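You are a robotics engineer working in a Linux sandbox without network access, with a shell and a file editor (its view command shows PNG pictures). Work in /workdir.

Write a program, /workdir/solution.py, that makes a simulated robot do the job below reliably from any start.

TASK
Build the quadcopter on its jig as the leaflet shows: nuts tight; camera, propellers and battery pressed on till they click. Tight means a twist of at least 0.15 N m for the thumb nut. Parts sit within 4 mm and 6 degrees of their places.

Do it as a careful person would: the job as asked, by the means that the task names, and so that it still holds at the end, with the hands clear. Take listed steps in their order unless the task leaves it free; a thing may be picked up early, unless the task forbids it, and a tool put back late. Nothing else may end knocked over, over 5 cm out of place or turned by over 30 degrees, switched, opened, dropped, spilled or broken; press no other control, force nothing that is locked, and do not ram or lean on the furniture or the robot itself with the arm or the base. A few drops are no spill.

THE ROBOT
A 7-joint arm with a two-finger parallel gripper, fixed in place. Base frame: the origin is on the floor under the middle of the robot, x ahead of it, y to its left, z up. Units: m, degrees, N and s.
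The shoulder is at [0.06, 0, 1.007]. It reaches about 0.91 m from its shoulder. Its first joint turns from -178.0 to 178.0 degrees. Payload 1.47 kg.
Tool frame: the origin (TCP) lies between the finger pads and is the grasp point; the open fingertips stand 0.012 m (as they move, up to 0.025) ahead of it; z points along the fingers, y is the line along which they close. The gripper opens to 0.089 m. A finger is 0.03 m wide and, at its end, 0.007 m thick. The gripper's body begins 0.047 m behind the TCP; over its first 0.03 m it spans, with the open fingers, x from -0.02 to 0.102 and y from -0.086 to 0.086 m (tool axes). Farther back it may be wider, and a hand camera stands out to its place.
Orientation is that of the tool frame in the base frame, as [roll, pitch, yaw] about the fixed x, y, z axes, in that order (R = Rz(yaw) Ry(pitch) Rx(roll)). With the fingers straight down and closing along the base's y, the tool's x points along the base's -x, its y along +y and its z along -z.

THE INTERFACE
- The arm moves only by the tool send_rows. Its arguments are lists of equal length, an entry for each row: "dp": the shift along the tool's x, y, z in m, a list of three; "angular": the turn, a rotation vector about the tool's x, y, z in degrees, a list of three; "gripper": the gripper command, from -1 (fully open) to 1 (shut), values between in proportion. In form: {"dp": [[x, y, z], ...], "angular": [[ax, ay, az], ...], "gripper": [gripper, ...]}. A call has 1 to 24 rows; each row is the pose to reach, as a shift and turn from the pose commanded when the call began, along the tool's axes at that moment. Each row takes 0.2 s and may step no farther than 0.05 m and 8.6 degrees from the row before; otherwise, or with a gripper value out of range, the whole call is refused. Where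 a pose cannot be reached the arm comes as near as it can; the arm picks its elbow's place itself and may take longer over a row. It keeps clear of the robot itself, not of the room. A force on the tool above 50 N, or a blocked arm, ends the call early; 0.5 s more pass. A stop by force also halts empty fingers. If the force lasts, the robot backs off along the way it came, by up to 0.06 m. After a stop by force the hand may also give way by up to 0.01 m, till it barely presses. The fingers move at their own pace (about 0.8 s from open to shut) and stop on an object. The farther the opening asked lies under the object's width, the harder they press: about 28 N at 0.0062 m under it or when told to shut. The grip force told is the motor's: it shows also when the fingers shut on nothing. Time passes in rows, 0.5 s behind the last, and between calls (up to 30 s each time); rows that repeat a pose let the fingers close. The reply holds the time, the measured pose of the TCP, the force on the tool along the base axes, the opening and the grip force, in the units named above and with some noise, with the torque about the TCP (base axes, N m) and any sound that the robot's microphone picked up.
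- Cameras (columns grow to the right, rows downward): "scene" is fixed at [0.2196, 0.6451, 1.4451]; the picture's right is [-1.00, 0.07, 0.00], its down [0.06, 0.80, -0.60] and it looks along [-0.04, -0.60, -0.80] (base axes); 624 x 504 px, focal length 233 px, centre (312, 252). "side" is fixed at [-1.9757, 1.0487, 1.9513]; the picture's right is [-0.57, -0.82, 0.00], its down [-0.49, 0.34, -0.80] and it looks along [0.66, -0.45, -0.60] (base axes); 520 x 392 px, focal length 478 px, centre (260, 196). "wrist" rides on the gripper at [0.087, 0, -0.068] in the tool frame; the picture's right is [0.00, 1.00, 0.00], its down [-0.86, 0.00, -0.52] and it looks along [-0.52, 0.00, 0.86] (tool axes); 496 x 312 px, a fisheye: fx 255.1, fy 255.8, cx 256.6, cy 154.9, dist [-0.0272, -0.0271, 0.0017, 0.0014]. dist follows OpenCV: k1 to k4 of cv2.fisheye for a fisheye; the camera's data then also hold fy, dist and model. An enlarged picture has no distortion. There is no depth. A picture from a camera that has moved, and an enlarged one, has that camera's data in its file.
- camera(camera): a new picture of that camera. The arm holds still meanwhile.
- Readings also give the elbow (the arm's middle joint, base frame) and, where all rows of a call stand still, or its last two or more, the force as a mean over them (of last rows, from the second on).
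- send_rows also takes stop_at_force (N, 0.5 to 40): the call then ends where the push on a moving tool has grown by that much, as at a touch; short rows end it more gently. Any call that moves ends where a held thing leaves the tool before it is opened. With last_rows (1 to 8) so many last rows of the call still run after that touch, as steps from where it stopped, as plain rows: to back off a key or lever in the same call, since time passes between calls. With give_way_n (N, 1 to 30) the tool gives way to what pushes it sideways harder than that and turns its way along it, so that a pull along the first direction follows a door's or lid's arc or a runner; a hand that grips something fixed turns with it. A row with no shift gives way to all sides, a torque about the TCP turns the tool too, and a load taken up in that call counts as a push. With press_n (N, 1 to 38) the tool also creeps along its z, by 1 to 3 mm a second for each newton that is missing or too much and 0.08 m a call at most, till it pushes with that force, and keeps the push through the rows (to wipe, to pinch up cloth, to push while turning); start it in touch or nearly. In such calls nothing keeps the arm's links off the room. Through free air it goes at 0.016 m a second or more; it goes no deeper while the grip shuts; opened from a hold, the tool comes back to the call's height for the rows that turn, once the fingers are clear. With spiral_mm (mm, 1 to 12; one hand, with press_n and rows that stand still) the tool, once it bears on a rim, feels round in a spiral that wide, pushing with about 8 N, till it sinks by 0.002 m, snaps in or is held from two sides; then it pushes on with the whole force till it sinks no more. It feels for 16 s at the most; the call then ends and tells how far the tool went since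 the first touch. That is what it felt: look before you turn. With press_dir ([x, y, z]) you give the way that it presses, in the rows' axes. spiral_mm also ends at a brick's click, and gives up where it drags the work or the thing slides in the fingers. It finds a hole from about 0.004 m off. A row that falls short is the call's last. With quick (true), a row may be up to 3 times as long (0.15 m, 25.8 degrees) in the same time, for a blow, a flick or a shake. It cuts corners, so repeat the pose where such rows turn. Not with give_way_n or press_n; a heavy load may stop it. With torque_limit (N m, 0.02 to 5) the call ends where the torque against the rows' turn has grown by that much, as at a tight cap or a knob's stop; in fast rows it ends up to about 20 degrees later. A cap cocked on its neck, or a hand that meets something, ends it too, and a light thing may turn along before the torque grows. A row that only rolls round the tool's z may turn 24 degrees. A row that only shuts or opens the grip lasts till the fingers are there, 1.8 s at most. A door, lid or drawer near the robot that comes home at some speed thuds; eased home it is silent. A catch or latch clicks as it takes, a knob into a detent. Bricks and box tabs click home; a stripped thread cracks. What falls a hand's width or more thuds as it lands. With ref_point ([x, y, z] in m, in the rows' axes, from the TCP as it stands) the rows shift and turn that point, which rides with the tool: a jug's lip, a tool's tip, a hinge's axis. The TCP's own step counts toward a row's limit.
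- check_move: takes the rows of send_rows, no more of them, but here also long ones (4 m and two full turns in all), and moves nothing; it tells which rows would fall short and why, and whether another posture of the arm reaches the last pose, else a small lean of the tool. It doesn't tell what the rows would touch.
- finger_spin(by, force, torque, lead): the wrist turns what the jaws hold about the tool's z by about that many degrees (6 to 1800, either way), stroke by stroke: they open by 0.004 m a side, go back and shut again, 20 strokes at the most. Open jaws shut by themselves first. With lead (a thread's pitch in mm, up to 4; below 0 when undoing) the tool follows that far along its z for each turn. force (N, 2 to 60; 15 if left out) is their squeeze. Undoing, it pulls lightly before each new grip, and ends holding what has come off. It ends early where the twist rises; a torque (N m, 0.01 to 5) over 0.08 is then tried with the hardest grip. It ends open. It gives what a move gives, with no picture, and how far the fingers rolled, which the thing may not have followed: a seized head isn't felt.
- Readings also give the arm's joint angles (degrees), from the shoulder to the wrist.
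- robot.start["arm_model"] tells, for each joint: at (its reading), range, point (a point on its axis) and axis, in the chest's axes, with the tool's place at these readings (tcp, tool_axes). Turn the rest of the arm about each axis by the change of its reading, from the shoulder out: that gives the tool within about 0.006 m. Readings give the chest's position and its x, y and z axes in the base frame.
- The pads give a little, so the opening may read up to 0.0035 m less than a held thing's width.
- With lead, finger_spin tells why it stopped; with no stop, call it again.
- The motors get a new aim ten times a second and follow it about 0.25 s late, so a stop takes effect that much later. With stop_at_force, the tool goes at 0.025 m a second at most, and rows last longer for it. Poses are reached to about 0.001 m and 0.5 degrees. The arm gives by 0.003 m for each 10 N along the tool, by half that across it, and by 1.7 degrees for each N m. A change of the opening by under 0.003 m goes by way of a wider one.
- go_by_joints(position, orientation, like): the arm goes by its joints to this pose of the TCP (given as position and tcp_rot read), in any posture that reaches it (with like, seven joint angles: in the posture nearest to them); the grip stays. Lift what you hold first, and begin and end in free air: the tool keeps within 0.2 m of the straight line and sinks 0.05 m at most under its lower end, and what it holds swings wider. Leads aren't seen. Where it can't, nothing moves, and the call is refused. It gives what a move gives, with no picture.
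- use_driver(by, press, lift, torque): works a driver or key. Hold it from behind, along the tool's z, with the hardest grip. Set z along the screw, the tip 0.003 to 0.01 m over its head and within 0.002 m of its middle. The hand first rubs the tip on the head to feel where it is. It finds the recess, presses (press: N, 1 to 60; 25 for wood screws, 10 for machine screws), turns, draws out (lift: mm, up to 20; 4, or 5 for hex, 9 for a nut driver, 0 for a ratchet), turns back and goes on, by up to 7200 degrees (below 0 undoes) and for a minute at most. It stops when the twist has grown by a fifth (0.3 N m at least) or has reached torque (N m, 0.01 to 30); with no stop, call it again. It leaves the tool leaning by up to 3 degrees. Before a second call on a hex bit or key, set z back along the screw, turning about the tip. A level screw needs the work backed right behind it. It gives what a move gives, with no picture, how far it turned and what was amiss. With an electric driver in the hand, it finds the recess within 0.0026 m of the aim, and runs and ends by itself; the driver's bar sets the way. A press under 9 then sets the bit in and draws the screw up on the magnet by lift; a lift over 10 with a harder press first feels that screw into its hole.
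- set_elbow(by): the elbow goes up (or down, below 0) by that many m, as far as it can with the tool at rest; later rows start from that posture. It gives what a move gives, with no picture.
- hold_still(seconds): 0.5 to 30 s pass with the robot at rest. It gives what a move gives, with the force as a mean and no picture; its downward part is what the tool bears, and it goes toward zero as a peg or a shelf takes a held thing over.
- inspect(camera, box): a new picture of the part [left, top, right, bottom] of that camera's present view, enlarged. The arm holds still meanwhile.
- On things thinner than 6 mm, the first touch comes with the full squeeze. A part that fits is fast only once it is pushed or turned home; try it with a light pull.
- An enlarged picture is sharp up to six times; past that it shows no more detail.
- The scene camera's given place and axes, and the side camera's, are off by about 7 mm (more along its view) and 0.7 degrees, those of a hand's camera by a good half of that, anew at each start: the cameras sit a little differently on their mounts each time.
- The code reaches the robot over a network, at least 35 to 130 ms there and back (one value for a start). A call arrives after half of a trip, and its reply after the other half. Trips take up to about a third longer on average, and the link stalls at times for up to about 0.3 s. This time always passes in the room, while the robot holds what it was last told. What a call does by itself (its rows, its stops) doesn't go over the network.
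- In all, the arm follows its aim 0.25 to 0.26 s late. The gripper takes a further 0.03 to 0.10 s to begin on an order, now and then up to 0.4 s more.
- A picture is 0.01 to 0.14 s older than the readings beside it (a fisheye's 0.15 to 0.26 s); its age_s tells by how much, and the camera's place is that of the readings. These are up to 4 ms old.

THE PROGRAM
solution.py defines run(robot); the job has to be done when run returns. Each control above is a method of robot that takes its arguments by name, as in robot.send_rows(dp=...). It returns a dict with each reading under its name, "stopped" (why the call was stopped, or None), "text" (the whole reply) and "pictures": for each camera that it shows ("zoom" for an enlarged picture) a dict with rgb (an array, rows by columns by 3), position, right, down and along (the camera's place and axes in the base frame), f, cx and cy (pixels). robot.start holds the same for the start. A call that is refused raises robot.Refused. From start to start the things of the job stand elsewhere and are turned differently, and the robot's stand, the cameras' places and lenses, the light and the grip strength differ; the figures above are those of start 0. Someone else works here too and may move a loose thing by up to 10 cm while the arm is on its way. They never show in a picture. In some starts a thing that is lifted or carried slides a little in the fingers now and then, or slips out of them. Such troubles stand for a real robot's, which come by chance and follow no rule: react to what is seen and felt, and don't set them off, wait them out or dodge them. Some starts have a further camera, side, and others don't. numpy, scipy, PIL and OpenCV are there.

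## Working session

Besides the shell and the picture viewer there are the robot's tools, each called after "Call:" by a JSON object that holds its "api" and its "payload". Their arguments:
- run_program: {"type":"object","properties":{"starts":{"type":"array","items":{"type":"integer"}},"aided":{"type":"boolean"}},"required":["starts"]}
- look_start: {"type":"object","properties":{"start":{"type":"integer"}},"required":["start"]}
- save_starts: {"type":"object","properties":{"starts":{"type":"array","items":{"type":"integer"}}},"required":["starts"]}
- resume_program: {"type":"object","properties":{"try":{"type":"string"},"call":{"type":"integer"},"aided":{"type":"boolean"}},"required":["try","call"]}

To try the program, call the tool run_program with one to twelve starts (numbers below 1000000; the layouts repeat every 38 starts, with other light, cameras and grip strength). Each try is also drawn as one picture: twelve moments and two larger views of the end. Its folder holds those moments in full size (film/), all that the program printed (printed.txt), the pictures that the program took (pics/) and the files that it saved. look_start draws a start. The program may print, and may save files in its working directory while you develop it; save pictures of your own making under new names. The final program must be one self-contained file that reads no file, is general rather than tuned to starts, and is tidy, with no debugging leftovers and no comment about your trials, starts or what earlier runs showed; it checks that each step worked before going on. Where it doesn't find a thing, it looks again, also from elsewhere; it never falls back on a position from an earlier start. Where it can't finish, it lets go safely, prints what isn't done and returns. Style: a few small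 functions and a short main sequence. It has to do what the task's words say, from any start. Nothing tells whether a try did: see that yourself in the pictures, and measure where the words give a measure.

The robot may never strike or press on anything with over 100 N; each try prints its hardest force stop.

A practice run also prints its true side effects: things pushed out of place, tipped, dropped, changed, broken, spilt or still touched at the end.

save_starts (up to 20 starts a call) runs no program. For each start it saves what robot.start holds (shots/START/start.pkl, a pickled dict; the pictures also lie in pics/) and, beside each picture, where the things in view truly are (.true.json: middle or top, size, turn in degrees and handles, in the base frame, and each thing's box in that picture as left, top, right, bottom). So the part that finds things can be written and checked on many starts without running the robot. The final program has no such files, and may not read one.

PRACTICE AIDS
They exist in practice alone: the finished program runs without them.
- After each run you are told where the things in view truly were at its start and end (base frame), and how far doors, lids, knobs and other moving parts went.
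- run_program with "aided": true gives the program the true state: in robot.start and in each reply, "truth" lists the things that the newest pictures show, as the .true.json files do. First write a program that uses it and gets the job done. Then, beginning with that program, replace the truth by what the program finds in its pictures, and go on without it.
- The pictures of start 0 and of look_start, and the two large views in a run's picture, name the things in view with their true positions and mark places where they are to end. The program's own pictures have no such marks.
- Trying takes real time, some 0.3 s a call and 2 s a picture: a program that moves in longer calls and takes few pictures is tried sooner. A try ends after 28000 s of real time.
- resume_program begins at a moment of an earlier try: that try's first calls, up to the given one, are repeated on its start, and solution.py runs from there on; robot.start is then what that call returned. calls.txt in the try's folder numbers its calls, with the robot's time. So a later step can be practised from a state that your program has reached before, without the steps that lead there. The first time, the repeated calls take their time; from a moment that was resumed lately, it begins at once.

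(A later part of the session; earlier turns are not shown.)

```bash
cd /workdir; cat src/f_grips.py
```

```text
# ---------------------------------------------------------------- choosing a grip

PITCHES = (0, *[s * p for p in (6, 12, 20, 28, 36, 45, 55, 68, 80, 90, 112, 126, 132, 145, 156) for s in SIGNS])
ROLLS = (0, -7, 7, -15, 15, -25, 25)
PLAY = 4.0

# The tool's pose and the faces' in the part's frame, those faces, the part's goal, and how far above it the fingers let go.
Grip = namedtuple("Grip", "G frame faces goal drop merit")


def hand_gap(room, poses, width):
    """How far the hand stays over the room, with its fingers shut on this width or opened a little wider."""
    points = np.vstack([finger_points(width), finger_points(width + 2 * PLAY)])
    return np.minimum(room.near.gap(poses, points), room.wide.gap(poses, BODY_POINTS) - 4)


def ease(poses):
    """What it costs the arm to take these tool poses; infinite where it cannot."""
    fine, stretch, roll = posture(poses)
    cost = (np.maximum(np.abs(stretch - 415) - 185, 0) + np.maximum(np.abs(roll) - 150, 0)) / 100 + tilt_of(poses @ FLIP) / 120
    return np.where(fine & (np.abs(roll) < 169) & (poses[..., 2, 2] < -0.4), cost, np.inf)


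def hold_on(faces, local):
    """How firmly the pads hold two faces, for tool poses in their frame; far below zero if they miss."""
    x, z = np.meshgrid(np.linspace(-0.5, 0.5, int(faces.length / 2) + 2) * faces.length,
                       np.linspace(-0.5, 0.5, int(faces.height / 1.5) + 2) * faces.height)
    merits = []
    for side in SIGNS:
        spots = carry(inv(local), np.column_stack([x.ravel(), np.full(x.size, side * faces.width / 2), z.ravel()]))
        inside = np.minimum(tip_reach(faces.width) - spots[..., 2], 15 - np.abs(spots[..., 0]))
        bite, area = inside.max(1), np.clip(inside - 0.5, 0, 1).mean(1) * faces.length * faces.height
        merits.append(np.where(bite > 1.9, 0.5 * np.log(np.clip(bite, 1, 7)) + 0.1 * np.log(np.clip(area, 1, 40)), -9))
    return np.minimum(*merits)


@functools.cache
def grip_table(kind, faces):
    """Tool poses on two faces, as deep as the part's own shape allows: the faces' frames, the poses in them, merits."""
    sides = (0, -5, 5, -9, 9, -12.5, 12.5) if faces.length < 10 else (0,)
    heading, pitch, roll, side = np.array(list(itertools.product(faces.headings, PITCHES, ROLLS, sides)), float).T
    frames = pose(faces.middle, np.outer(heading, UP)) @ pose(turn=(faces.tip, 0, 0))
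    depth = min(faces.height / 2 + faces.past, 11) - tip_reach(faces.width)
    local = (FLIP @ pose(turn=np.outer(pitch, (0, 1, 0))) @ pose(turn=np.outer(roll, (1, 0, 0)))
             @ pose(np.outer(side, (1, 0, 0)) + UP * depth))
    back = np.zeros(len(local), np.float32)
    for chunk in np.array_split(np.arange(len(local)), len(local) // 500 + 1):
        x, y, z = np.moveaxis(carry(inv(frames[chunk] @ local[chunk]), kind.shape.skin), -1, 0)
        slack = 0.8 + np.abs(np.sin(np.radians(roll[chunk, None]))) * faces.height / 2
        fingers = (np.abs(x) < 17) & (np.abs(y) > faces.width / 2 + slack) & (np.abs(y) < faces.width / 2 + PLAY + 13)
        limits = np.where(fingers, tip_reach(faces.width) + 1, np.where((np.abs(x) < 26) & (np.abs(y) < 64), -43, -70))
        back[chunk] = np.maximum((limits - z).max(1), 0)
    local = local @ pose(-np.outer(back, UP))
    merit = faces.merit - np.abs(pitch) / 100 - np.abs(roll) / 30 - np.abs(side) / 30
    usable = hold_on(faces, local) > 0
    return frames[usable], local[usable], merit[usable]


def backed_off(local, tools, room, width, spare=0.0):
    """The grips drawn back along the fingers till the hand is free of the room, and the gaps that are left."""
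    for _ in range(2):
        back = np.clip(-hand_gap(room, tools, width) - spare, 0, 30) / -tools[:, 2, 2]
        local, tools = local @ pose(-np.outer(back, UP)), tools @ pose(-np.outer(back, UP))
    return local, hand_gap(room, tools, width)


def suits(step, G):
    """Which tool poses, in the part's frame, can do this step: level ones, in line with what has to be pushed."""
    spot, within = step.near
    upright = G[..., 2, 2] < {"screw": -0.999, "click": -0.92, None: -0.5}[step.fix]
    return upright & (np.abs(G[..., 2, 1]) < 0.01) & (np.linalg.norm(carry(G, (0, 0, 20))[..., :2] - (spot, 0), axis=-1) < within)


def best_grip_on(faces, thing, goals, costs, room, step):
    """The best grip on these faces that takes the thing to one of the goals."""
    frames, local, merit = grip_table(thing.kind, faces)
    merit = merit - ease(thing.T @ frames @ local) + RANDOM.random(len(merit)) * 0.2 * max(thing.tries - 1, 0)
    keep, most = np.flatnonzero(np.isfinite(merit) & (step is None or suits(step, frames @ local))), step.drop if step else 1
    keep = keep[np.argsort(-merit[keep])[:3000]]
    if not len(keep):
        return None
    frames, local, merit = frames[keep], local[keep], merit[keep]
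    local, gap = backed_off(local, thing.T @ frames @ local, room, faces.width)
    hold = np.where(gap > -0.5, hold_on(faces, local), -9)
    keep = np.flatnonzero(hold > 0)
    pairs = (merit + hold)[keep, None] - costs - ease(goals @ (frames @ local)[keep, None])
    order = np.argsort(-pairs.ravel())[:min(np.isfinite(pairs).sum(), 6000)]
    for start in range(0, len(order), 600):
        k, goal = np.unravel_index(order[start:start + 600], pairs.shape)
        rest, k = pairs[k, goal] - hold[keep[k]], keep[k]
        final, gap = backed_off(local[k], goals[goal] @ frames[k] @ local[k], room, faces.width, most)
        drop, firm = np.maximum(-gap, 0), hold_on(faces, final)
        tools = thing.T @ frames[k] @ final
        free = np.min([hand_gap(room, tools @ at(z=-back), faces.width) for back in (0, 8, 20)], 0) > -0.5
        total = np.where(free & (drop < most + 0.5) & (firm > 0), rest + firm - drop / 25, -np.inf)
        best = np.argmax(total)
        if np.isfinite(total[best]):
            frame = frames[k[best]]
            return Grip(frame @ final[best], frame, faces, goals[goal[best]], min(drop[best], most), total[best])
    return None


def best_of(grips):
    return max(filter(None, grips), key=lambda grip: grip.merit, default=None)


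def best_grip(thing, goals, costs, room, step=None):
    return best_of(best_grip_on(faces, thing, goals, costs, room, step) for faces in thing.kind.faces)


def ways_to_lie(thing):
    """Sets of poses over the origin in which the thing may be let go, the best set first: upright, on a side that
    brings it nearer to upright, stood up so that it topples onto its underside, or as it lies. The steady ones may
    also have a lean from which the thing rights itself."""
    kind, tilt = thing.kind, tilt_of(thing.T)
    leans = pose(turn=[*[(s * kind.rights * share, 0, 0) for s in SIGNS for share in (0.6, 1)],
                       *[(0, s * min(kind.rights, 15), 0) for s in SIGNS]])
    steady = [np.eye(4), *[R for R in kind.rests if 60 < tilt_of(R) < tilt - 30], thing.T]
    sets = [ways for rest in steady for ways in (rest[None], leans @ rest)]
    if tilt > 130:
        sets.insert(-2, pose(turn=[(0, s * angle, 0) for angle in (66, 75) for s in SIGNS]))
    for ways in sets:
        lowest = carry(ways, kind.shape.corners)[..., 2].min(1)
        yield shifted(ways, -carry(ways, kind.shape.middle) * [1, 1, 0] - np.outer(lowest, UP))


def parking_places(thing, scene, ways, count=24):
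    """Poses for the thing to lie in these ways on free places within easy reach, and what each costs."""
    relief, others = scene.relief(thing), scene.bare.with_things([t for t in scene.loose() if t is not thing])
    high, low = relief.widened(13), Relief(relief.frame, cv2.erode(relief.heights, np.ones((11, 11))))
    taken = Relief(relief.frame, others.widened(13).heights + scene.no_parking.heights + scene.clear.widened(25).heights
                   + (high.heights > 8.5) + (low.heights < -1))
    spots, _ = grid_points(relief.frame, GRID[1], 12)
    reach = np.linalg.norm((spots - SHOULDER)[:, :2], axis=1)
    spots = spots[(reach > 300) & (reach < 640) & (np.abs(carry(inv(scene.jig.T), spots)[:, 1]) < 380)
                  & (taken.under(spots) < scene.table + 0.5)]
    poses = (pose(spots)[:, None] @ pose(turn=np.outer(np.arange(0, 360, 30), UP))).reshape(-1, 4, 4)
    points = carry(poses, carry(ways[0], thing.shape.skin[::max(len(thing.shape.skin) // 60, 1)]) * [1, 1, 0])
    free = taken.under(points).max(1) < scene.table + 0.5
    poses, points = poses[free], points[free]
    poses[:, 2, 3], tilt = relief.under(points).max(1), tilt_of(ways[0])
    costs = (np.abs(np.linalg.norm(poses[:, :3, 3] - thing.middle, axis=1) - 150 * (thing.parked > 1)) / 1000
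             + RANDOM.random(len(poses)) * 0.1 + np.maximum(scene.table + 125 - scene.elbow_room.under(poses[:, :3, 3]), 0) / 70
             + np.maximum(scene.table + 85 + min(tilt, 75) - scene.inland.under(poses[:, :3, 3]), 0) / 60
             + np.abs(np.linalg.norm((poses[:, :3, 3] - SHOULDER)[:, :2], axis=1) - 470 + tilt / 3) * (1 + tilt / 45) / 1000
             + 0.3 * (relief.widened(24).under(points).max(1) > poses[:, 2, 3] + 7)
             + (high.under(points).max(1) - low.under(points).min(1) > 1))
    best = np.argsort(costs)[:count]
    return (poses[best, None] @ ways).reshape(-1, 4, 4), (costs[best, None] + tilt_of(ways) / 35).ravel()


def parking_grip(thing, scene, *without):
    """The best grip that takes the thing to a parking place, were these other things not there.
    A round thing that lies upside down may be tipped up toward any side."""
    room = scene.room(thing, *without)
    spins = thing.kind.twins[:6 if tilt_of(thing.T) > 150 else 1]
    for ways in ways_to_lie(thing):
        goals, costs = parking_places(thing, scene, ways)
        grip = best_of(best_grip(thing, goals @ spin, costs, room) for spin in spins)
        if grip:
            return grip
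    return None


def best_shove(thing, scene, count=6000):
    """A pose beside the thing for the shut fingers, and their way from there that shoves it over free ground, at best
    toward easier reach and through its middle; None without one."""
    room, crowded, tips = scene.room(thing), scene.room(), finger_points(0)
    ways = pose(turn=np.outer(RANDOM.uniform(0, 360, count), UP))[:, :3, 0]
    aims = thing.middle + (thing.skin - thing.middle)[RANDOM.integers(len(thing.skin), size=count)] * RANDOM.random((count, 1))
    starts = aims - ways * RANDOM.uniform(18, 70, (count, 1))
    tools = pointing_down(RANDOM.uniform(0, 360, count),
                          RANDOM.uniform(0, 56, (count, 1)) * unit(np.cross(starts - SHOULDER, UP)))
    tools = shifted(tools, starts - tools[:, :3, 2] * tip_reach(0))
    costs = (ease(tools) + ease(shifted(tools, 66 * ways)) + np.abs(np.cross(aims - thing.middle, ways)[:, 2]) / 15
             + np.abs(np.linalg.norm((thing.middle + 50 * ways - SHOULDER)[:, :2], axis=1) - 470) / 50)
    for k in np.argsort(costs)[:np.isfinite(costs).sum()]:
        steps = np.outer(range(0, 67, 11), ways[k])
        if (room.near.gap(pose(steps[2:]) @ thing.T, thing.shape.skin).min() < -2.5
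                or scene.clear.under(thing.middle + steps[-1]) > scene.table + 1):
            continue
        path = pose(steps) @ tools[k]
        path = shifted(path, (1.2 - room.near.gap(path, tips).min()) * UP)
        if (crowded.near.gap(path[2], tips) < -1.2 and hand_gap(crowded, path[0], 0) > -1
                and hand_gap(room, path, 0).min() > -1 and np.isfinite(ease(path)).all()):
            return path[0], steps[-1]
    return None
```

```bash
cd /workdir; cat src/g_hands.py; sed -n '1,/def recover/p' src/h_job.py
```

```text
# ---------------------------------------------------------------- looking

def viewpoints(point, far, centred):
    """Tool poses from which the hand camera sees the point from this far, and its lines of sight."""
    offsets = [(0, -3)] if centred else itertools.product((-17, 0, 17), (-14, -3))
    heading, pitch, right, down = np.array([(h, p, *o) for o in offsets for h in ALL_ROUND for p in range(-20, 46, 8)], float).T
    tools = pointing_down(heading) @ pose(turn=np.outer(pitch, (0, 1, 0)))
    rays = unit(np.column_stack([np.tan(np.radians(right)), np.tan(np.radians(down)), np.ones(len(right))]))
    cameras = tools @ HAND_CAMERA
    rays = np.einsum("nij,nj->ni", cameras[:, :3, :3], rays)
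    return shifted(tools, point - rays * far - cameras[:, :3, 3]), rays


def angle_to(rays, way):
    return np.degrees(np.arccos(np.clip(rays @ way, -1, 1)))


class Eyes:
    """The hand camera, and the scene that it has found."""

    def __init__(self, arm):
        self.arm, self.scene, self.gains = arm, None, None

    def snap(self, point, half, holding=False):
        """A view of what lies within half of the point, from where the hand is."""
        camera = self.arm.T @ self.arm.mount
        picture = self.arm.picture(point + half * np.array([[a, b, 0] for a, b in CORNERS]) @ camera[:3, :3].T)
        view = View(picture, camera, white_balance(picture) if self.gains is None else self.gains)
        view.in_front = [(finger_solids(self.arm.opening), self.arm.T)]
        if not holding:
            view.hidden |= view.mask(*view.in_front[0])
        return view

    def look(self, point, half, far, slant=0, beside=None, roll=None, centred=False):
        """Go where the point is seen at this slant, or from beside another view, and take a view."""
        room = self.scene.room()
        tools, rays = viewpoints(point, far, centred)
        fine, stretch, rolls = posture(tools)
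        cost = (np.abs(rolls - (posture(self.arm.T)[2] if roll is None else roll)) / 6 + np.abs(angle_to(rays, -UP) - slant)
                + np.linalg.norm((tools - self.arm.T)[:, :3, 3], axis=1) / 45 + np.maximum(stretch - 600, 0) / 10
                + np.maximum(240 - stretch, 0) / 4)
        if beside:
            cost += 2 * np.abs(angle_to(rays, unit(point - beside.eye)) - 35)
        usable = np.flatnonzero(fine & (np.abs(rolls) < 165))
        usable = usable[room.wide.gap(tools[usable], np.vstack([BODY_POINTS, finger_points(FULL_OPEN)])) > 12]
        for k in usable[np.argsort(cost[usable])][:8]:
            if self.arm.route(tools[k], room, opening=FULL_OPEN):
                self.arm.travel(tools[k], room, opening=FULL_OPEN)
                return self.snap(point, half)
        return None

    def two_looks(self, point, half):
        far = max(185, 1.9 * half)
        first = self.look(point, half, far, 10) or self.look(point, half, 1.5 * far, 20)
        return list(filter(None, [first, first and self.look(point, half, far, 30, beside=first)]))

    def overview(self):
        """Find the jig from the fixed camera, go over it, and return its pose and a wide view of the bench."""
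        for attempt in range(6):
            picture = self.arm.robot.camera(camera="scene")["pictures"]["scene"]
            jig, score = find_jig(View(picture, camera_pose(picture), white_balance(picture)))
            if score < 0.5:
                jig, score = find_jig(self.snap(carry(self.arm.T @ HAND_CAMERA, (0, 0, 400)), 600))
            if score > 0.5:
                tools, rays = viewpoints(jig[:3, 3], 480, True)
                fine, _, rolls = posture(tools)
                self.arm.unfold(tools[np.argmin(angle_to(rays, -UP) + np.abs(rolls) / 6 + 999 * ~fine)])
                wide = self.snap(jig[:3, 3], 700)
                jig, score = find_jig(wide)
                if score > 0.5:
                    self.gains = wide.gains
                    return jig, wide
            inward = (SHOULDER - self.arm.T[:3, 3]) * [0.15, 0.15, 0] * (attempt < 2)
            self.arm.line(shifted(self.arm.T, inward))
            self.arm.line(shifted(pointing_down(bearing(self.arm.T[:3, 3]) + 50 * attempt - 130), self.arm.T[:3, 3]), rest=2)
        raise Trouble("the jig was not found")

    def calibrate(self, wide):
        """Fit the jig and the camera's place on the hand to views from all round, and return them."""
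        jig = self.scene.jig
        views = [self.look(jig.middle, 115, far, slant, roll=roll, centred=True) for roll, slant, far in
                 ((0, 5, 300), (-70, 42, 200), (-140, 12, 190), (-140, 48, 250), (-60, 5, 180), (0, 48, 210),
                  (60, 5, 180), (140, 48, 250), (140, 12, 190), (70, 42, 200))]
        views = list(filter(None, views))
        before = views[0].T.copy()
        jig.T, _ = refine(JIG.shape, jig.T, views, LEVEL, reaches=(30, 22, 16))
        jig.T, found = refine(JIG.shape, jig.T, views, LEVEL, reaches=(16, 12, 10, 7, 5, 4, 3, 3, 2, 2, 2), mount=5)
        if found < 0.3:
            raise Trouble("the jig could not be measured")
        correction = inv(before) @ views[0].T
        self.arm.mount, wide.T[:] = self.arm.mount @ correction, wide.T @ correction
        return views

    def tiles(self, scatter=0):
        """Views that cover the bench around the jig."""
        spots = [carry(self.scene.jig.T, RANDOM.normal((x, y * way, 0), (scatter, scatter, 0)))
                 for x, way in ((140, 1), (-30, -1), (-215, 1)) for y in range(-360, 361, 180)]
        return list(filter(None, [self.look(spot, 160, 330, centred=True) for spot in spots
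                                  if self.scene.clear.under(spot) < self.scene.table + 50]))

    def survey(self):
        """Find the jig, the cards, the surroundings and the loose parts."""
        jig, wide = self.overview()
        self.scene = Scene(jig, [wide])
        views, jig = self.calibrate(wide)[:1], self.scene.jig.T
        wides = [wide, *filter(None, [self.look(carry(jig, (60, 230 * side, 0)), 480, 430, centred=True) for side in SIGNS])]
        self.scene = Scene(jig, wides)
        views += self.tiles()
        self.scene = Scene(jig, wides + views)
        self.scene.update(views)
        self.scene.chart(wides + views)
        self.scene.forget_clutter()
        return True

    def take_stock(self):
        """Find anew the parts that have not been handled yet, first on the jig: one may have been taken for another."""
        close, wide = self.two_looks(self.scene.jig.middle, 130), self.tiles(20)
        self.scene.things = [t for t in self.scene.things if not t.loose or t.tries or t.parked]
        self.scene.update(close, bars=[CLEAR_FIT])
        self.scene.update(wide)

    def study(self, thing):
        """Measure the thing and its neighbours from close by; the views, or None if it is not there."""
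        for _ in range(3):
            middle = thing.middle
            views = self.two_looks(middle, thing.shape.radius + 42)
            self.scene.update(views, afresh=thing)
            if thing not in self.scene.things:
                return None
            if np.linalg.norm(thing.middle - middle) < 25:
                return views
        return None

    def find(self, kind, thing=None):
        """A loose part of this kind, freshly measured, and the views of it; looks round for it if need be."""
        for attempt in range(5):
            if thing not in self.scene.things:
                thing = min(self.scene.loose(kind), key=self.scene.burden, default=None)
            if thing:
                views = self.study(thing)
                if views:
                    return thing, views
                self.scene.update(self.two_looks(thing.middle, 150 + 10 * attempt))
            else:
                self.scene.update(self.tiles(35))
        raise Trouble(f"no {kind.name} was found")

    def trace(self, thing):
        """Look for a dropped part along the way from the hand back to where it was picked up."""
        here = self.arm.T[:3, 3]
        for x, y, _ in np.linspace(here, thing.middle, int(np.linalg.norm(here - thing.middle) / 140) + 2):
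            if self.scene.missing(thing.kind):
                self.scene.update(self.two_looks(np.array([x, y, self.scene.table + 10]), 125))


# ---------------------------------------------------------------- handling

STROKE = 150  # the wrist turns a nut between minus and plus this angle
RUN_DOWN = 1800  # the turn that takes a nut from the start of its thread to just over the top plate
TIGHT = 0.24  # N m, with a margin for the noise of the readings
SLIP_LEVER = 0.0097  # m: the pads slip round a nut at a twist of a little over their squeeze times this
ROUND_NUT = 34


def squared(faces):
    """The frame of two faces, in the tool's, once the pads have pressed them flat against themselves."""
    axis = np.cross(faces[:3, 1] * np.sign(faces[1, 1]), (0, 1, 0))
    return pose(faces[:3, 3], unit(axis) * math.degrees(math.asin(np.linalg.norm(axis)))) @ shifted(faces, -faces[:3, 3])


def wound_back(tool):
    """The turn about the upright that leaves the wrist a whole stroke to go from this tool pose."""
    return 5 * np.argmin(np.abs(posture(turned(tool, np.arange(0, 360, 5)))[2] + STROKE))


def nut_grip(seat, heading):
    """The tool's pose round a nut that is at its seat, or a few threads over it."""
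    return shifted(pointing_down(heading), carry(seat, (0, 0, 6.8 + tip_reach(24))))


class Hands:
    """Picks parts up and puts them down, by eye and by touch."""

    def __init__(self, arm, eyes):
        self.arm, self.eyes = arm, eyes
        self.thing = self.grip = self.held = self.width = self.dropped = None

    @property
    def scene(self):
        return self.eyes.scene

    @property
    def part(self):
        """The pose of the part that is held."""
        return self.arm.T @ self.held

    def height_over(self, goal):
        """How high the spot where the part is held stands over its place at the goal."""
        return (carry(self.part, self.grip.frame[:3, 3]) - carry(goal, self.grip.frame[:3, 3]))[2]

    def feel_to(self, tool, force=4.0, step=1.6):
        """Go slowly to the tool pose or to a touch, and tell how much of the way is left."""
        self.arm.line(tool, step=step, stop_at_force=force)
        return (inv(self.arm.T) @ tool)[2, 3] / max(-tool[2, 2], 0.5)

    def pick(self, thing, grip, views):
        arm, scene = self.arm, self.scene
        arm.travel(thing.T @ grip.G @ at(z=-32), scene.room(), opening=grip.faces.width + 2 * PLAY)
        if not scene.confirm(thing, views, self.eyes.snap(thing.middle, thing.shape.radius + 15)):
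            raise Trouble(f"the {thing.kind.name} has moved")
        tool = thing.T @ grip.G
        arm.creep(tool @ at(z=-14), 2, stop_at_force=5)
        if self.feel_to(tool @ at(z=0.8), 3) > 3.2:
            arm.line(arm.T @ at(z=-30))
            raise Trouble(f"the fingers met something at the {thing.kind.name}")
        arm.fingers(0)
        faces = inv(grip.G) @ grip.frame
        if not -4.5 < arm.opening - grip.faces.width < 2.5 + abs(faces[1, 2]) * min(grip.faces.height, 16):
            self.let_go(grip.faces.width)
            raise Trouble(f"the {thing.kind.name} was not caught")
        faces = shifted(faces, (inv(arm.T) @ thing.T @ grip.frame - faces)[:3, 3] * [1, 0, 1])
        self.thing, self.grip, self.width = thing, grip, arm.opening
        self.held = (squared(faces) if grip.faces.height > 7 else faces) @ inv(grip.frame)
        scene.things.remove(thing)
        arm.line(shifted(arm.T, 12 * UP), step=4)

    def let_go(self, width=0):
        self.arm.relax()
        self.arm.fingers(max(width, self.arm.opening) + 2 * PLAY)
        self.arm.line(self.arm.T @ at(z=-14), step=5)
        self.arm.line(shifted(self.arm.T, 18 * UP), rest=1)
        self.thing = None

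    def check_hold(self):
        if self.thing and self.arm.opening < max(self.width - max(2.5, 0.2 * self.width), 1):
            self.dropped, self.thing = self.thing, None
            raise Trouble(f"the {self.dropped.kind.name} slipped out of the fingers")

    def measure_held(self):
        """Measure how the part sits between the fingers, where it may have slid or swivelled, and tell how far it slid."""
        shape, expected, spot = self.thing.shape, self.part, self.grip.faces.middle
        view = self.eyes.snap(carry(expected, shape.middle), shape.radius + 14, holding=True)
        pads = carry(expected, spot)
        sight = unit(pads - view.eye)
        fit = functools.partial(refine, shape, views=[view], pivot=from_axes(
            np.cross(self.arm.T[:3, 1], sight), self.arm.T[:3, 1], sight, pads))
        T, found = fit(expected, spread=(0.5, 0.3, 0.2, 1, 1.5, 0.7), reaches=(7, 5, 3, 2))
        starts = [shifted(expected, -down * UP) for down in (0, 4, 8)]
        if self.grip.faces.length < 10 and len(self.thing.kind.twins) < 3:
            starts += [expected @ at(*spot, yaw) @ inv(at(*spot)) for yaw in (-24, -16, -8, 8, 16, 24)]
        fits = [fit(start, spread=(5, 0.6, 1, 6, 8, 4), reaches=(24, 16, 10, 7, 5, 3, 2)) for start in starts]
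        slid, best = max(fits, key=lambda f: f[1] - 0.015 * np.linalg.norm(carry(f[0], spot) - pads))
        seen = np.linalg.norm(view.project(shape.skin, slid) - view.project(shape.skin, T), axis=1).mean()
        if best > found + 0.08 and seen / view.f * np.linalg.norm(pads - view.eye) > 0.6:
            T = slid
        self.held = inv(self.arm.T) @ T
        return np.linalg.norm(carry(T, spot) - pads)

    def bring(self, goal, above):
        """Carry the part to stand still this far over its goal, and tell how far it slid on the way."""
        load = carry(self.held, self.thing.shape.skin)
        try:
            self.arm.travel(shifted(goal, above * UP) @ inv(self.held), self.scene.room(), load)
        finally:
            self.check_hold()
        return self.measure_held()

    def place_for_held(self):
        """The best parking place that the part can be taken to as it is held."""
        self.thing.T, room = self.part, self.scene.room()
        for ways in ways_to_lie(self.thing):
            goals, costs = parking_places(self.thing, self.scene, ways, 150)
            tools = goals @ inv(self.held)
            gaps = hand_gap(room, tools, round(self.width))
            costs = costs + ease(tools) + np.where(gaps > -5, np.maximum(-gaps, 0) / 3, np.inf)
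            if np.isfinite(costs).any():
                return goals[np.argmin(costs)]
        raise Trouble(f"there is no place to put the {self.thing.kind.name} down")

    def set_down(self, goal=None):
        """Put the part down on a free place, or on another if it meets something there."""
        thing = self.thing
        for attempt in range(3):
            goal = self.place_for_held() if attempt or goal is None else goal
            if self.bring(goal, 14) > 2.5:
                goal = self.place_for_held()
                self.bring(goal, 14)
            tool = goal @ inv(self.held)
            self.feel_to(shifted(tool, -3 * UP), 2.5)
            if self.height_over(goal) < 3.5 - min(hand_gap(self.scene.room(), tool, round(self.width)), 0):
                break
            self.scene.avoid(carry(goal, thing.shape.skin))
        thing.T, thing.parked = goal, thing.parked + 1
        self.let_go()
        self.scene.things.append(thing)

    def shove(self, thing, start, way):
        """Push a part along with the shut fingers."""
        arm = self.arm
        arm.travel(shifted(start, 28 * UP), self.scene.room(), opening=1)
        arm.line(shifted(start, 7 * UP), step=4, stop_at_force=3)
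        if self.feel_to(shifted(start, -3.5 * UP), 3, 0.8) < 5.8:
            arm.line(shifted(arm.T, UP))
            arm.line(shifted(arm.T, way), step=4, stop_at_force=6)
            thing.T = shifted(thing.T, 0.6 * (arm.T - start)[:3, 3] * [1, 1, 0])
        arm.line(shifted(arm.T, 30 * UP - 0.1 * way), step=5)

    def rub(self, radius):
        """Slide the part round in a spiral under a light push, so that it drops past the edge that it has caught on."""
        arm, t = self.arm, np.linspace(0, 1, 23)[1:]
        arm.line(shifted(arm.aim, -1.4 * UP))
        way = radius * np.minimum(0.25 + 0.85 * t, 8 * (1 - t)) * np.exp(2j * np.pi * (3 * t + RANDOM.random()))
        poses = turned(arm.aim, 0.7 * RANDOM.choice(SIGNS) * np.sin(4 * np.pi * t))
        arm.follow(shifted(poses, np.column_stack([way.real, way.imag, 0 * t])), stop_at_force=5)
        arm.relax()

    def lower(self, goal, step):
        """Let the part down its guides by touch, and tell whether it has got to its seat."""
        radius = 1.6
        for _ in range(8):
            left = self.height_over(goal) - (self.grip.drop or -1.5)
            if left > 0:
                self.feel_to(shifted(self.arm.aim, -left * UP), 3, 0.6)
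            self.check_hold()
            height = self.height_over(goal)
            if height <= max(step.snug, self.grip.drop + 2):
                return np.linalg.norm((self.part @ self.grip.frame - goal @ self.grip.frame)[:2, 3]) < 3.5
            if radius > 3.2:
                break
            on_top = height > step.guided - 2
            self.rub(radius if on_top else 1.6)
            radius += 0.7 * on_top
        return False

    def insert(self, goal, step):
        """Take the part into its seat; it stays in the fingers."""
        arm, name = self.arm, step.kind.name
        slid = self.bring(goal, step.guided + 7)
        for _ in range(2):
            if slid > (1.5 if step.kind.shape.radius < 20 else 5):
                raise Trouble(f"the {name} slid in the fingers")
            tool = goal @ inv(self.held)
            arm.line(shifted(tool, (step.guided + 7) * UP), rest=1, stop_at_force=4)
            arm.creep(shifted(tool, (step.guided + 2) * UP), stop_at_force=4)
            if self.lower(goal, step):
                return
            arm.relax()
            arm.line(shifted(arm.aim, (step.guided + 7 - self.height_over(goal)) * UP), step=2, rest=2)
            slid = self.measure_held()
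        raise Trouble(f"the {name} does not go into its seat")

    def press_home(self, goal, place):
        """Press the part on till it clicks, and take it to its place if what carries it has swung aside within its play.
        If it does not click between the fingers, press on it with their shut tips."""
        arm, top = self.arm, carry(goal, (0, 0, self.thing.shape.high[2] + tip_reach(0)))
        for radius, force in (0, 9), (0, 14), (2.2, 12):
            if radius and not arm.clicked:
                self.rub(radius)
            if not arm.clicked:
                self.feel_to(shifted(arm.T, -(4 + force / 3) * UP), force)
        if arm.clicked and distance(goal, place) > 2.5:
            arm.relax()
            arm.line(shifted(arm.aim, (place - goal)[:3, 3] * [1, 1, 0]), step=1, stop_at_force=6)
        self.let_go()
        for force in 10, 17, 25:
            if not arm.clicked:
                tool = shifted(pointing_down(bearing(arm.T[:3, 0])), top)
                arm.fingers(0)
                arm.line(shifted(tool, 7 * UP), step=5, stop_at_force=4)
                self.feel_to(shifted(tool, -(3 + force / 3) * UP), force, 1)
                arm.line(shifted(tool, 15 * UP), step=4)

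    def go_to_nut(self, seat):
        tool = nut_grip(seat, wound_back(nut_grip(seat, 0)))
        self.arm.travel(shifted(tool, 22 * UP), self.scene.room(), opening=ROUND_NUT)
        if self.feel_to(tool, step=2.5) > 3:
            self.arm.line(shifted(tool, 30 * UP))
            raise Trouble("the fingers met something at a nut")

    def take_nut(self, seat, wrist):
        """Let go of the nut, turn the wrist to this angle, and take the nut again."""
        arm = self.arm
        arm.fingers(ROUND_NUT)
        arm.roll(wrist - arm.wrist, 23)
        arm.line(nut_grip(seat, bearing(arm.T[:3, 0])), step=3, rest=1)
        arm.fingers(0)

    def turn_nut(self, by, step, twist):
        """Turn the nut on under a light push, by this much or up to this twist, and tell how far it went."""
        arm, wrist = self.arm, self.arm.wrist
        arm.line(shifted(arm.aim, -np.clip(1.2 - arm.force[2] / 3.3, 0, 1.5) * UP))
        return arm.wrist - wrist if arm.roll(by, step, torque_limit=twist) else by

    def run_down(self, seat):
        """Run the nut that is held down its post, till it stands just over the top plate, and let go."""
        left = RUN_DOWN
        for stroke in range(9):
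            if left > 30:
                if stroke:
                    self.take_nut(seat, -STROKE)
                left -= self.turn_nut(min(STROKE - self.arm.wrist, left), 23, 0.2)
        self.let_go()

    def run_up(self, seat):
        """Unscrew a nut till it lies loose on its post."""
        self.go_to_nut(seat)
        for _ in range(9):
            self.take_nut(seat, STROKE)
            self.arm.roll(-STROKE - self.arm.wrist, 23)
        self.let_go()

    def tighten(self, seat):
        """Turn a nut on till it resists right after a fresh grip, and tell whether it was that tight already."""
        arm = self.arm
        self.go_to_nut(seat)
        for stroke in range(10):
            self.take_nut(seat, -STROKE)
            twist = max(min(TIGHT, arm.squeeze * SLIP_LEVER) - 0.005 * stroke, 0.18)
            if self.turn_nut(min(STROKE - arm.wrist, 300), 13, twist) < 55:
                self.let_go()
                return stroke == 0
        self.let_go()
        raise Trouble("a nut does not get tight")


# ---------------------------------------------------------------- the job

class Job:
    """The leaflet's steps, and the clearing up that they need."""

    def __init__(self, robot):
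        self.arm = Arm(robot)
        self.eyes = Eyes(self.arm)
        self.hands = Hands(self.arm, self.eyes)
        self.built, self.shaken = {}, False

    @property
    def scene(self):
        return self.eyes.scene

    def seat(self, step):
        """Where the step's part belongs, going by the part that carries it."""
        frame = self.scene.jig.T @ ON_JIG
        if step.host is None:
            return frame
        host, back = self.built[step.host], inv(STEPS[step.host].seat)
        return min(host.T @ host.kind.twins @ back, key=lambda T: angle_between(T, frame)) @ step.seat

    def park(self, thing, views, depth=0):
        """Stand a loose part on a free place, or first one that keeps the fingers from it; failing that, shove it."""
        upper = self.scene.lying_on(thing)
        if upper and depth < 3:
            return self.park(*self.eyes.find(upper.kind, upper), depth + 1)
        grip = parking_grip(thing, self.scene)
        if grip:
            self.hands.pick(thing, grip, views)
            return self.hands.set_down(grip.goal)
        for other in self.scene.neighbours(thing) if depth < 3 else ():
            if parking_grip(thing, self.scene, other):
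                return self.park(*self.eyes.find(other.kind, other), depth + 1)
        shove = best_shove(thing, self.scene)
        if not shove:
            raise Trouble(f"the fingers cannot get at the {thing.kind.name}")
        return self.hands.shove(thing, *shove)

    def clear_jig(self, step):
        """Park the parts that lie in the way, but for one that this step can take straight from there."""
        for _ in range(12):
            things = sorted((t for t in self.scene.in_the_way() if t.tries < 3), key=lambda t: (t.kind is step.kind, t.tries))
            if not things or (len(things) == 1 and things[0].kind is step.kind):
                return
            thing, views = self.eyes.find(things[0].kind, things[0])
            if thing in self.scene.in_the_way():
                thing.tries += 1
                self.park(thing, views)
                thing.tries -= 1

    def make_room(self, thing):
        """After repeated failures with a part, look for what may have been overlooked, and park what crowds it."""
        self.eyes.take_stock()
        for other in self.scene.neighbours(thing, 25)[:1]:
            self.park(*self.eyes.find(other.kind, other))

    def check_seat(self, thing, goal):
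        """Whether the part is seen to sit in its seat, at a first look or at a second and more searching one."""
        if self.scene.seated(thing, self.eyes.two_looks(thing.middle, thing.shape.radius + 15)):
            return True
        return self.eyes.study(thing) and thing.kind.apart(thing.T, goal) < 2 and abs(thing.T - goal)[2, 3] < 1.8

    def check_frame(self):
        """Measure the bottom plate and the arms anew while they lie open; what has left its seat counts as loose again."""
        for number in sorted(self.built) if len(self.built) <= FRAME else ():
            thing = self.built[number]
            thing.loose = True
            if 0 in self.built and self.check_seat(thing, self.seat(STEPS[number])):
                thing.loose = False
            else:
                del self.built[number]
        self.shaken = False

    def put_in(self, thing, goal, step):
        """Put the part that is held into its seat, make it fast if the step asks for that, and check the result."""
        self.arm.clicked, self.shaken = False, True
        if step.fix == "screw":
            goal = turned(goal, wound_back(goal @ inv(self.hands.held)))
        self.hands.insert(goal, step)
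        if step.fix == "screw":
            self.hands.run_down(goal)
        elif step.fix == "click":
            self.hands.press_home(goal, self.built[0].T @ step.seat)
        else:
            self.hands.let_go()
        thing.T = goal
        self.scene.things.append(thing)
        if not (self.arm.clicked if step.fix == "click" else self.check_seat(thing, goal)):
            if step.fix == "screw":
                self.hands.run_up(goal)
            raise Trouble(f"the {thing.kind.name} is not in its seat")
        thing.loose = self.shaken = False

    def fit(self, step):
        """Bring the step's part to its seat and return it, or only make it easier to get at."""
        if step.kind in PROPELLERS.values():
            motor = self.built[step.host]
            self.scene.seated(motor, self.eyes.two_looks(carry(motor.T, (-10, 0, 15)), 45), 7)
        thing, views = self.eyes.find(step.kind)
        goals = self.seat(step) @ step.kind.twins
        thing.tries += 1
        if thing.tries % 3 == 0:
            return self.make_room(thing)
        grip = best_grip(thing, goals, np.zeros(len(goals)), self.scene.room(thing), step)
        if self.scene.lying_on(thing) or not grip or (grip.merit < 0.2 and not thing.parked):
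            self.park(thing, views)
            thing.tries -= 1
            return None
        self.hands.pick(thing, grip, views)
        self.put_in(thing, grip.goal, step)
        return thing

    def recover(self):
```

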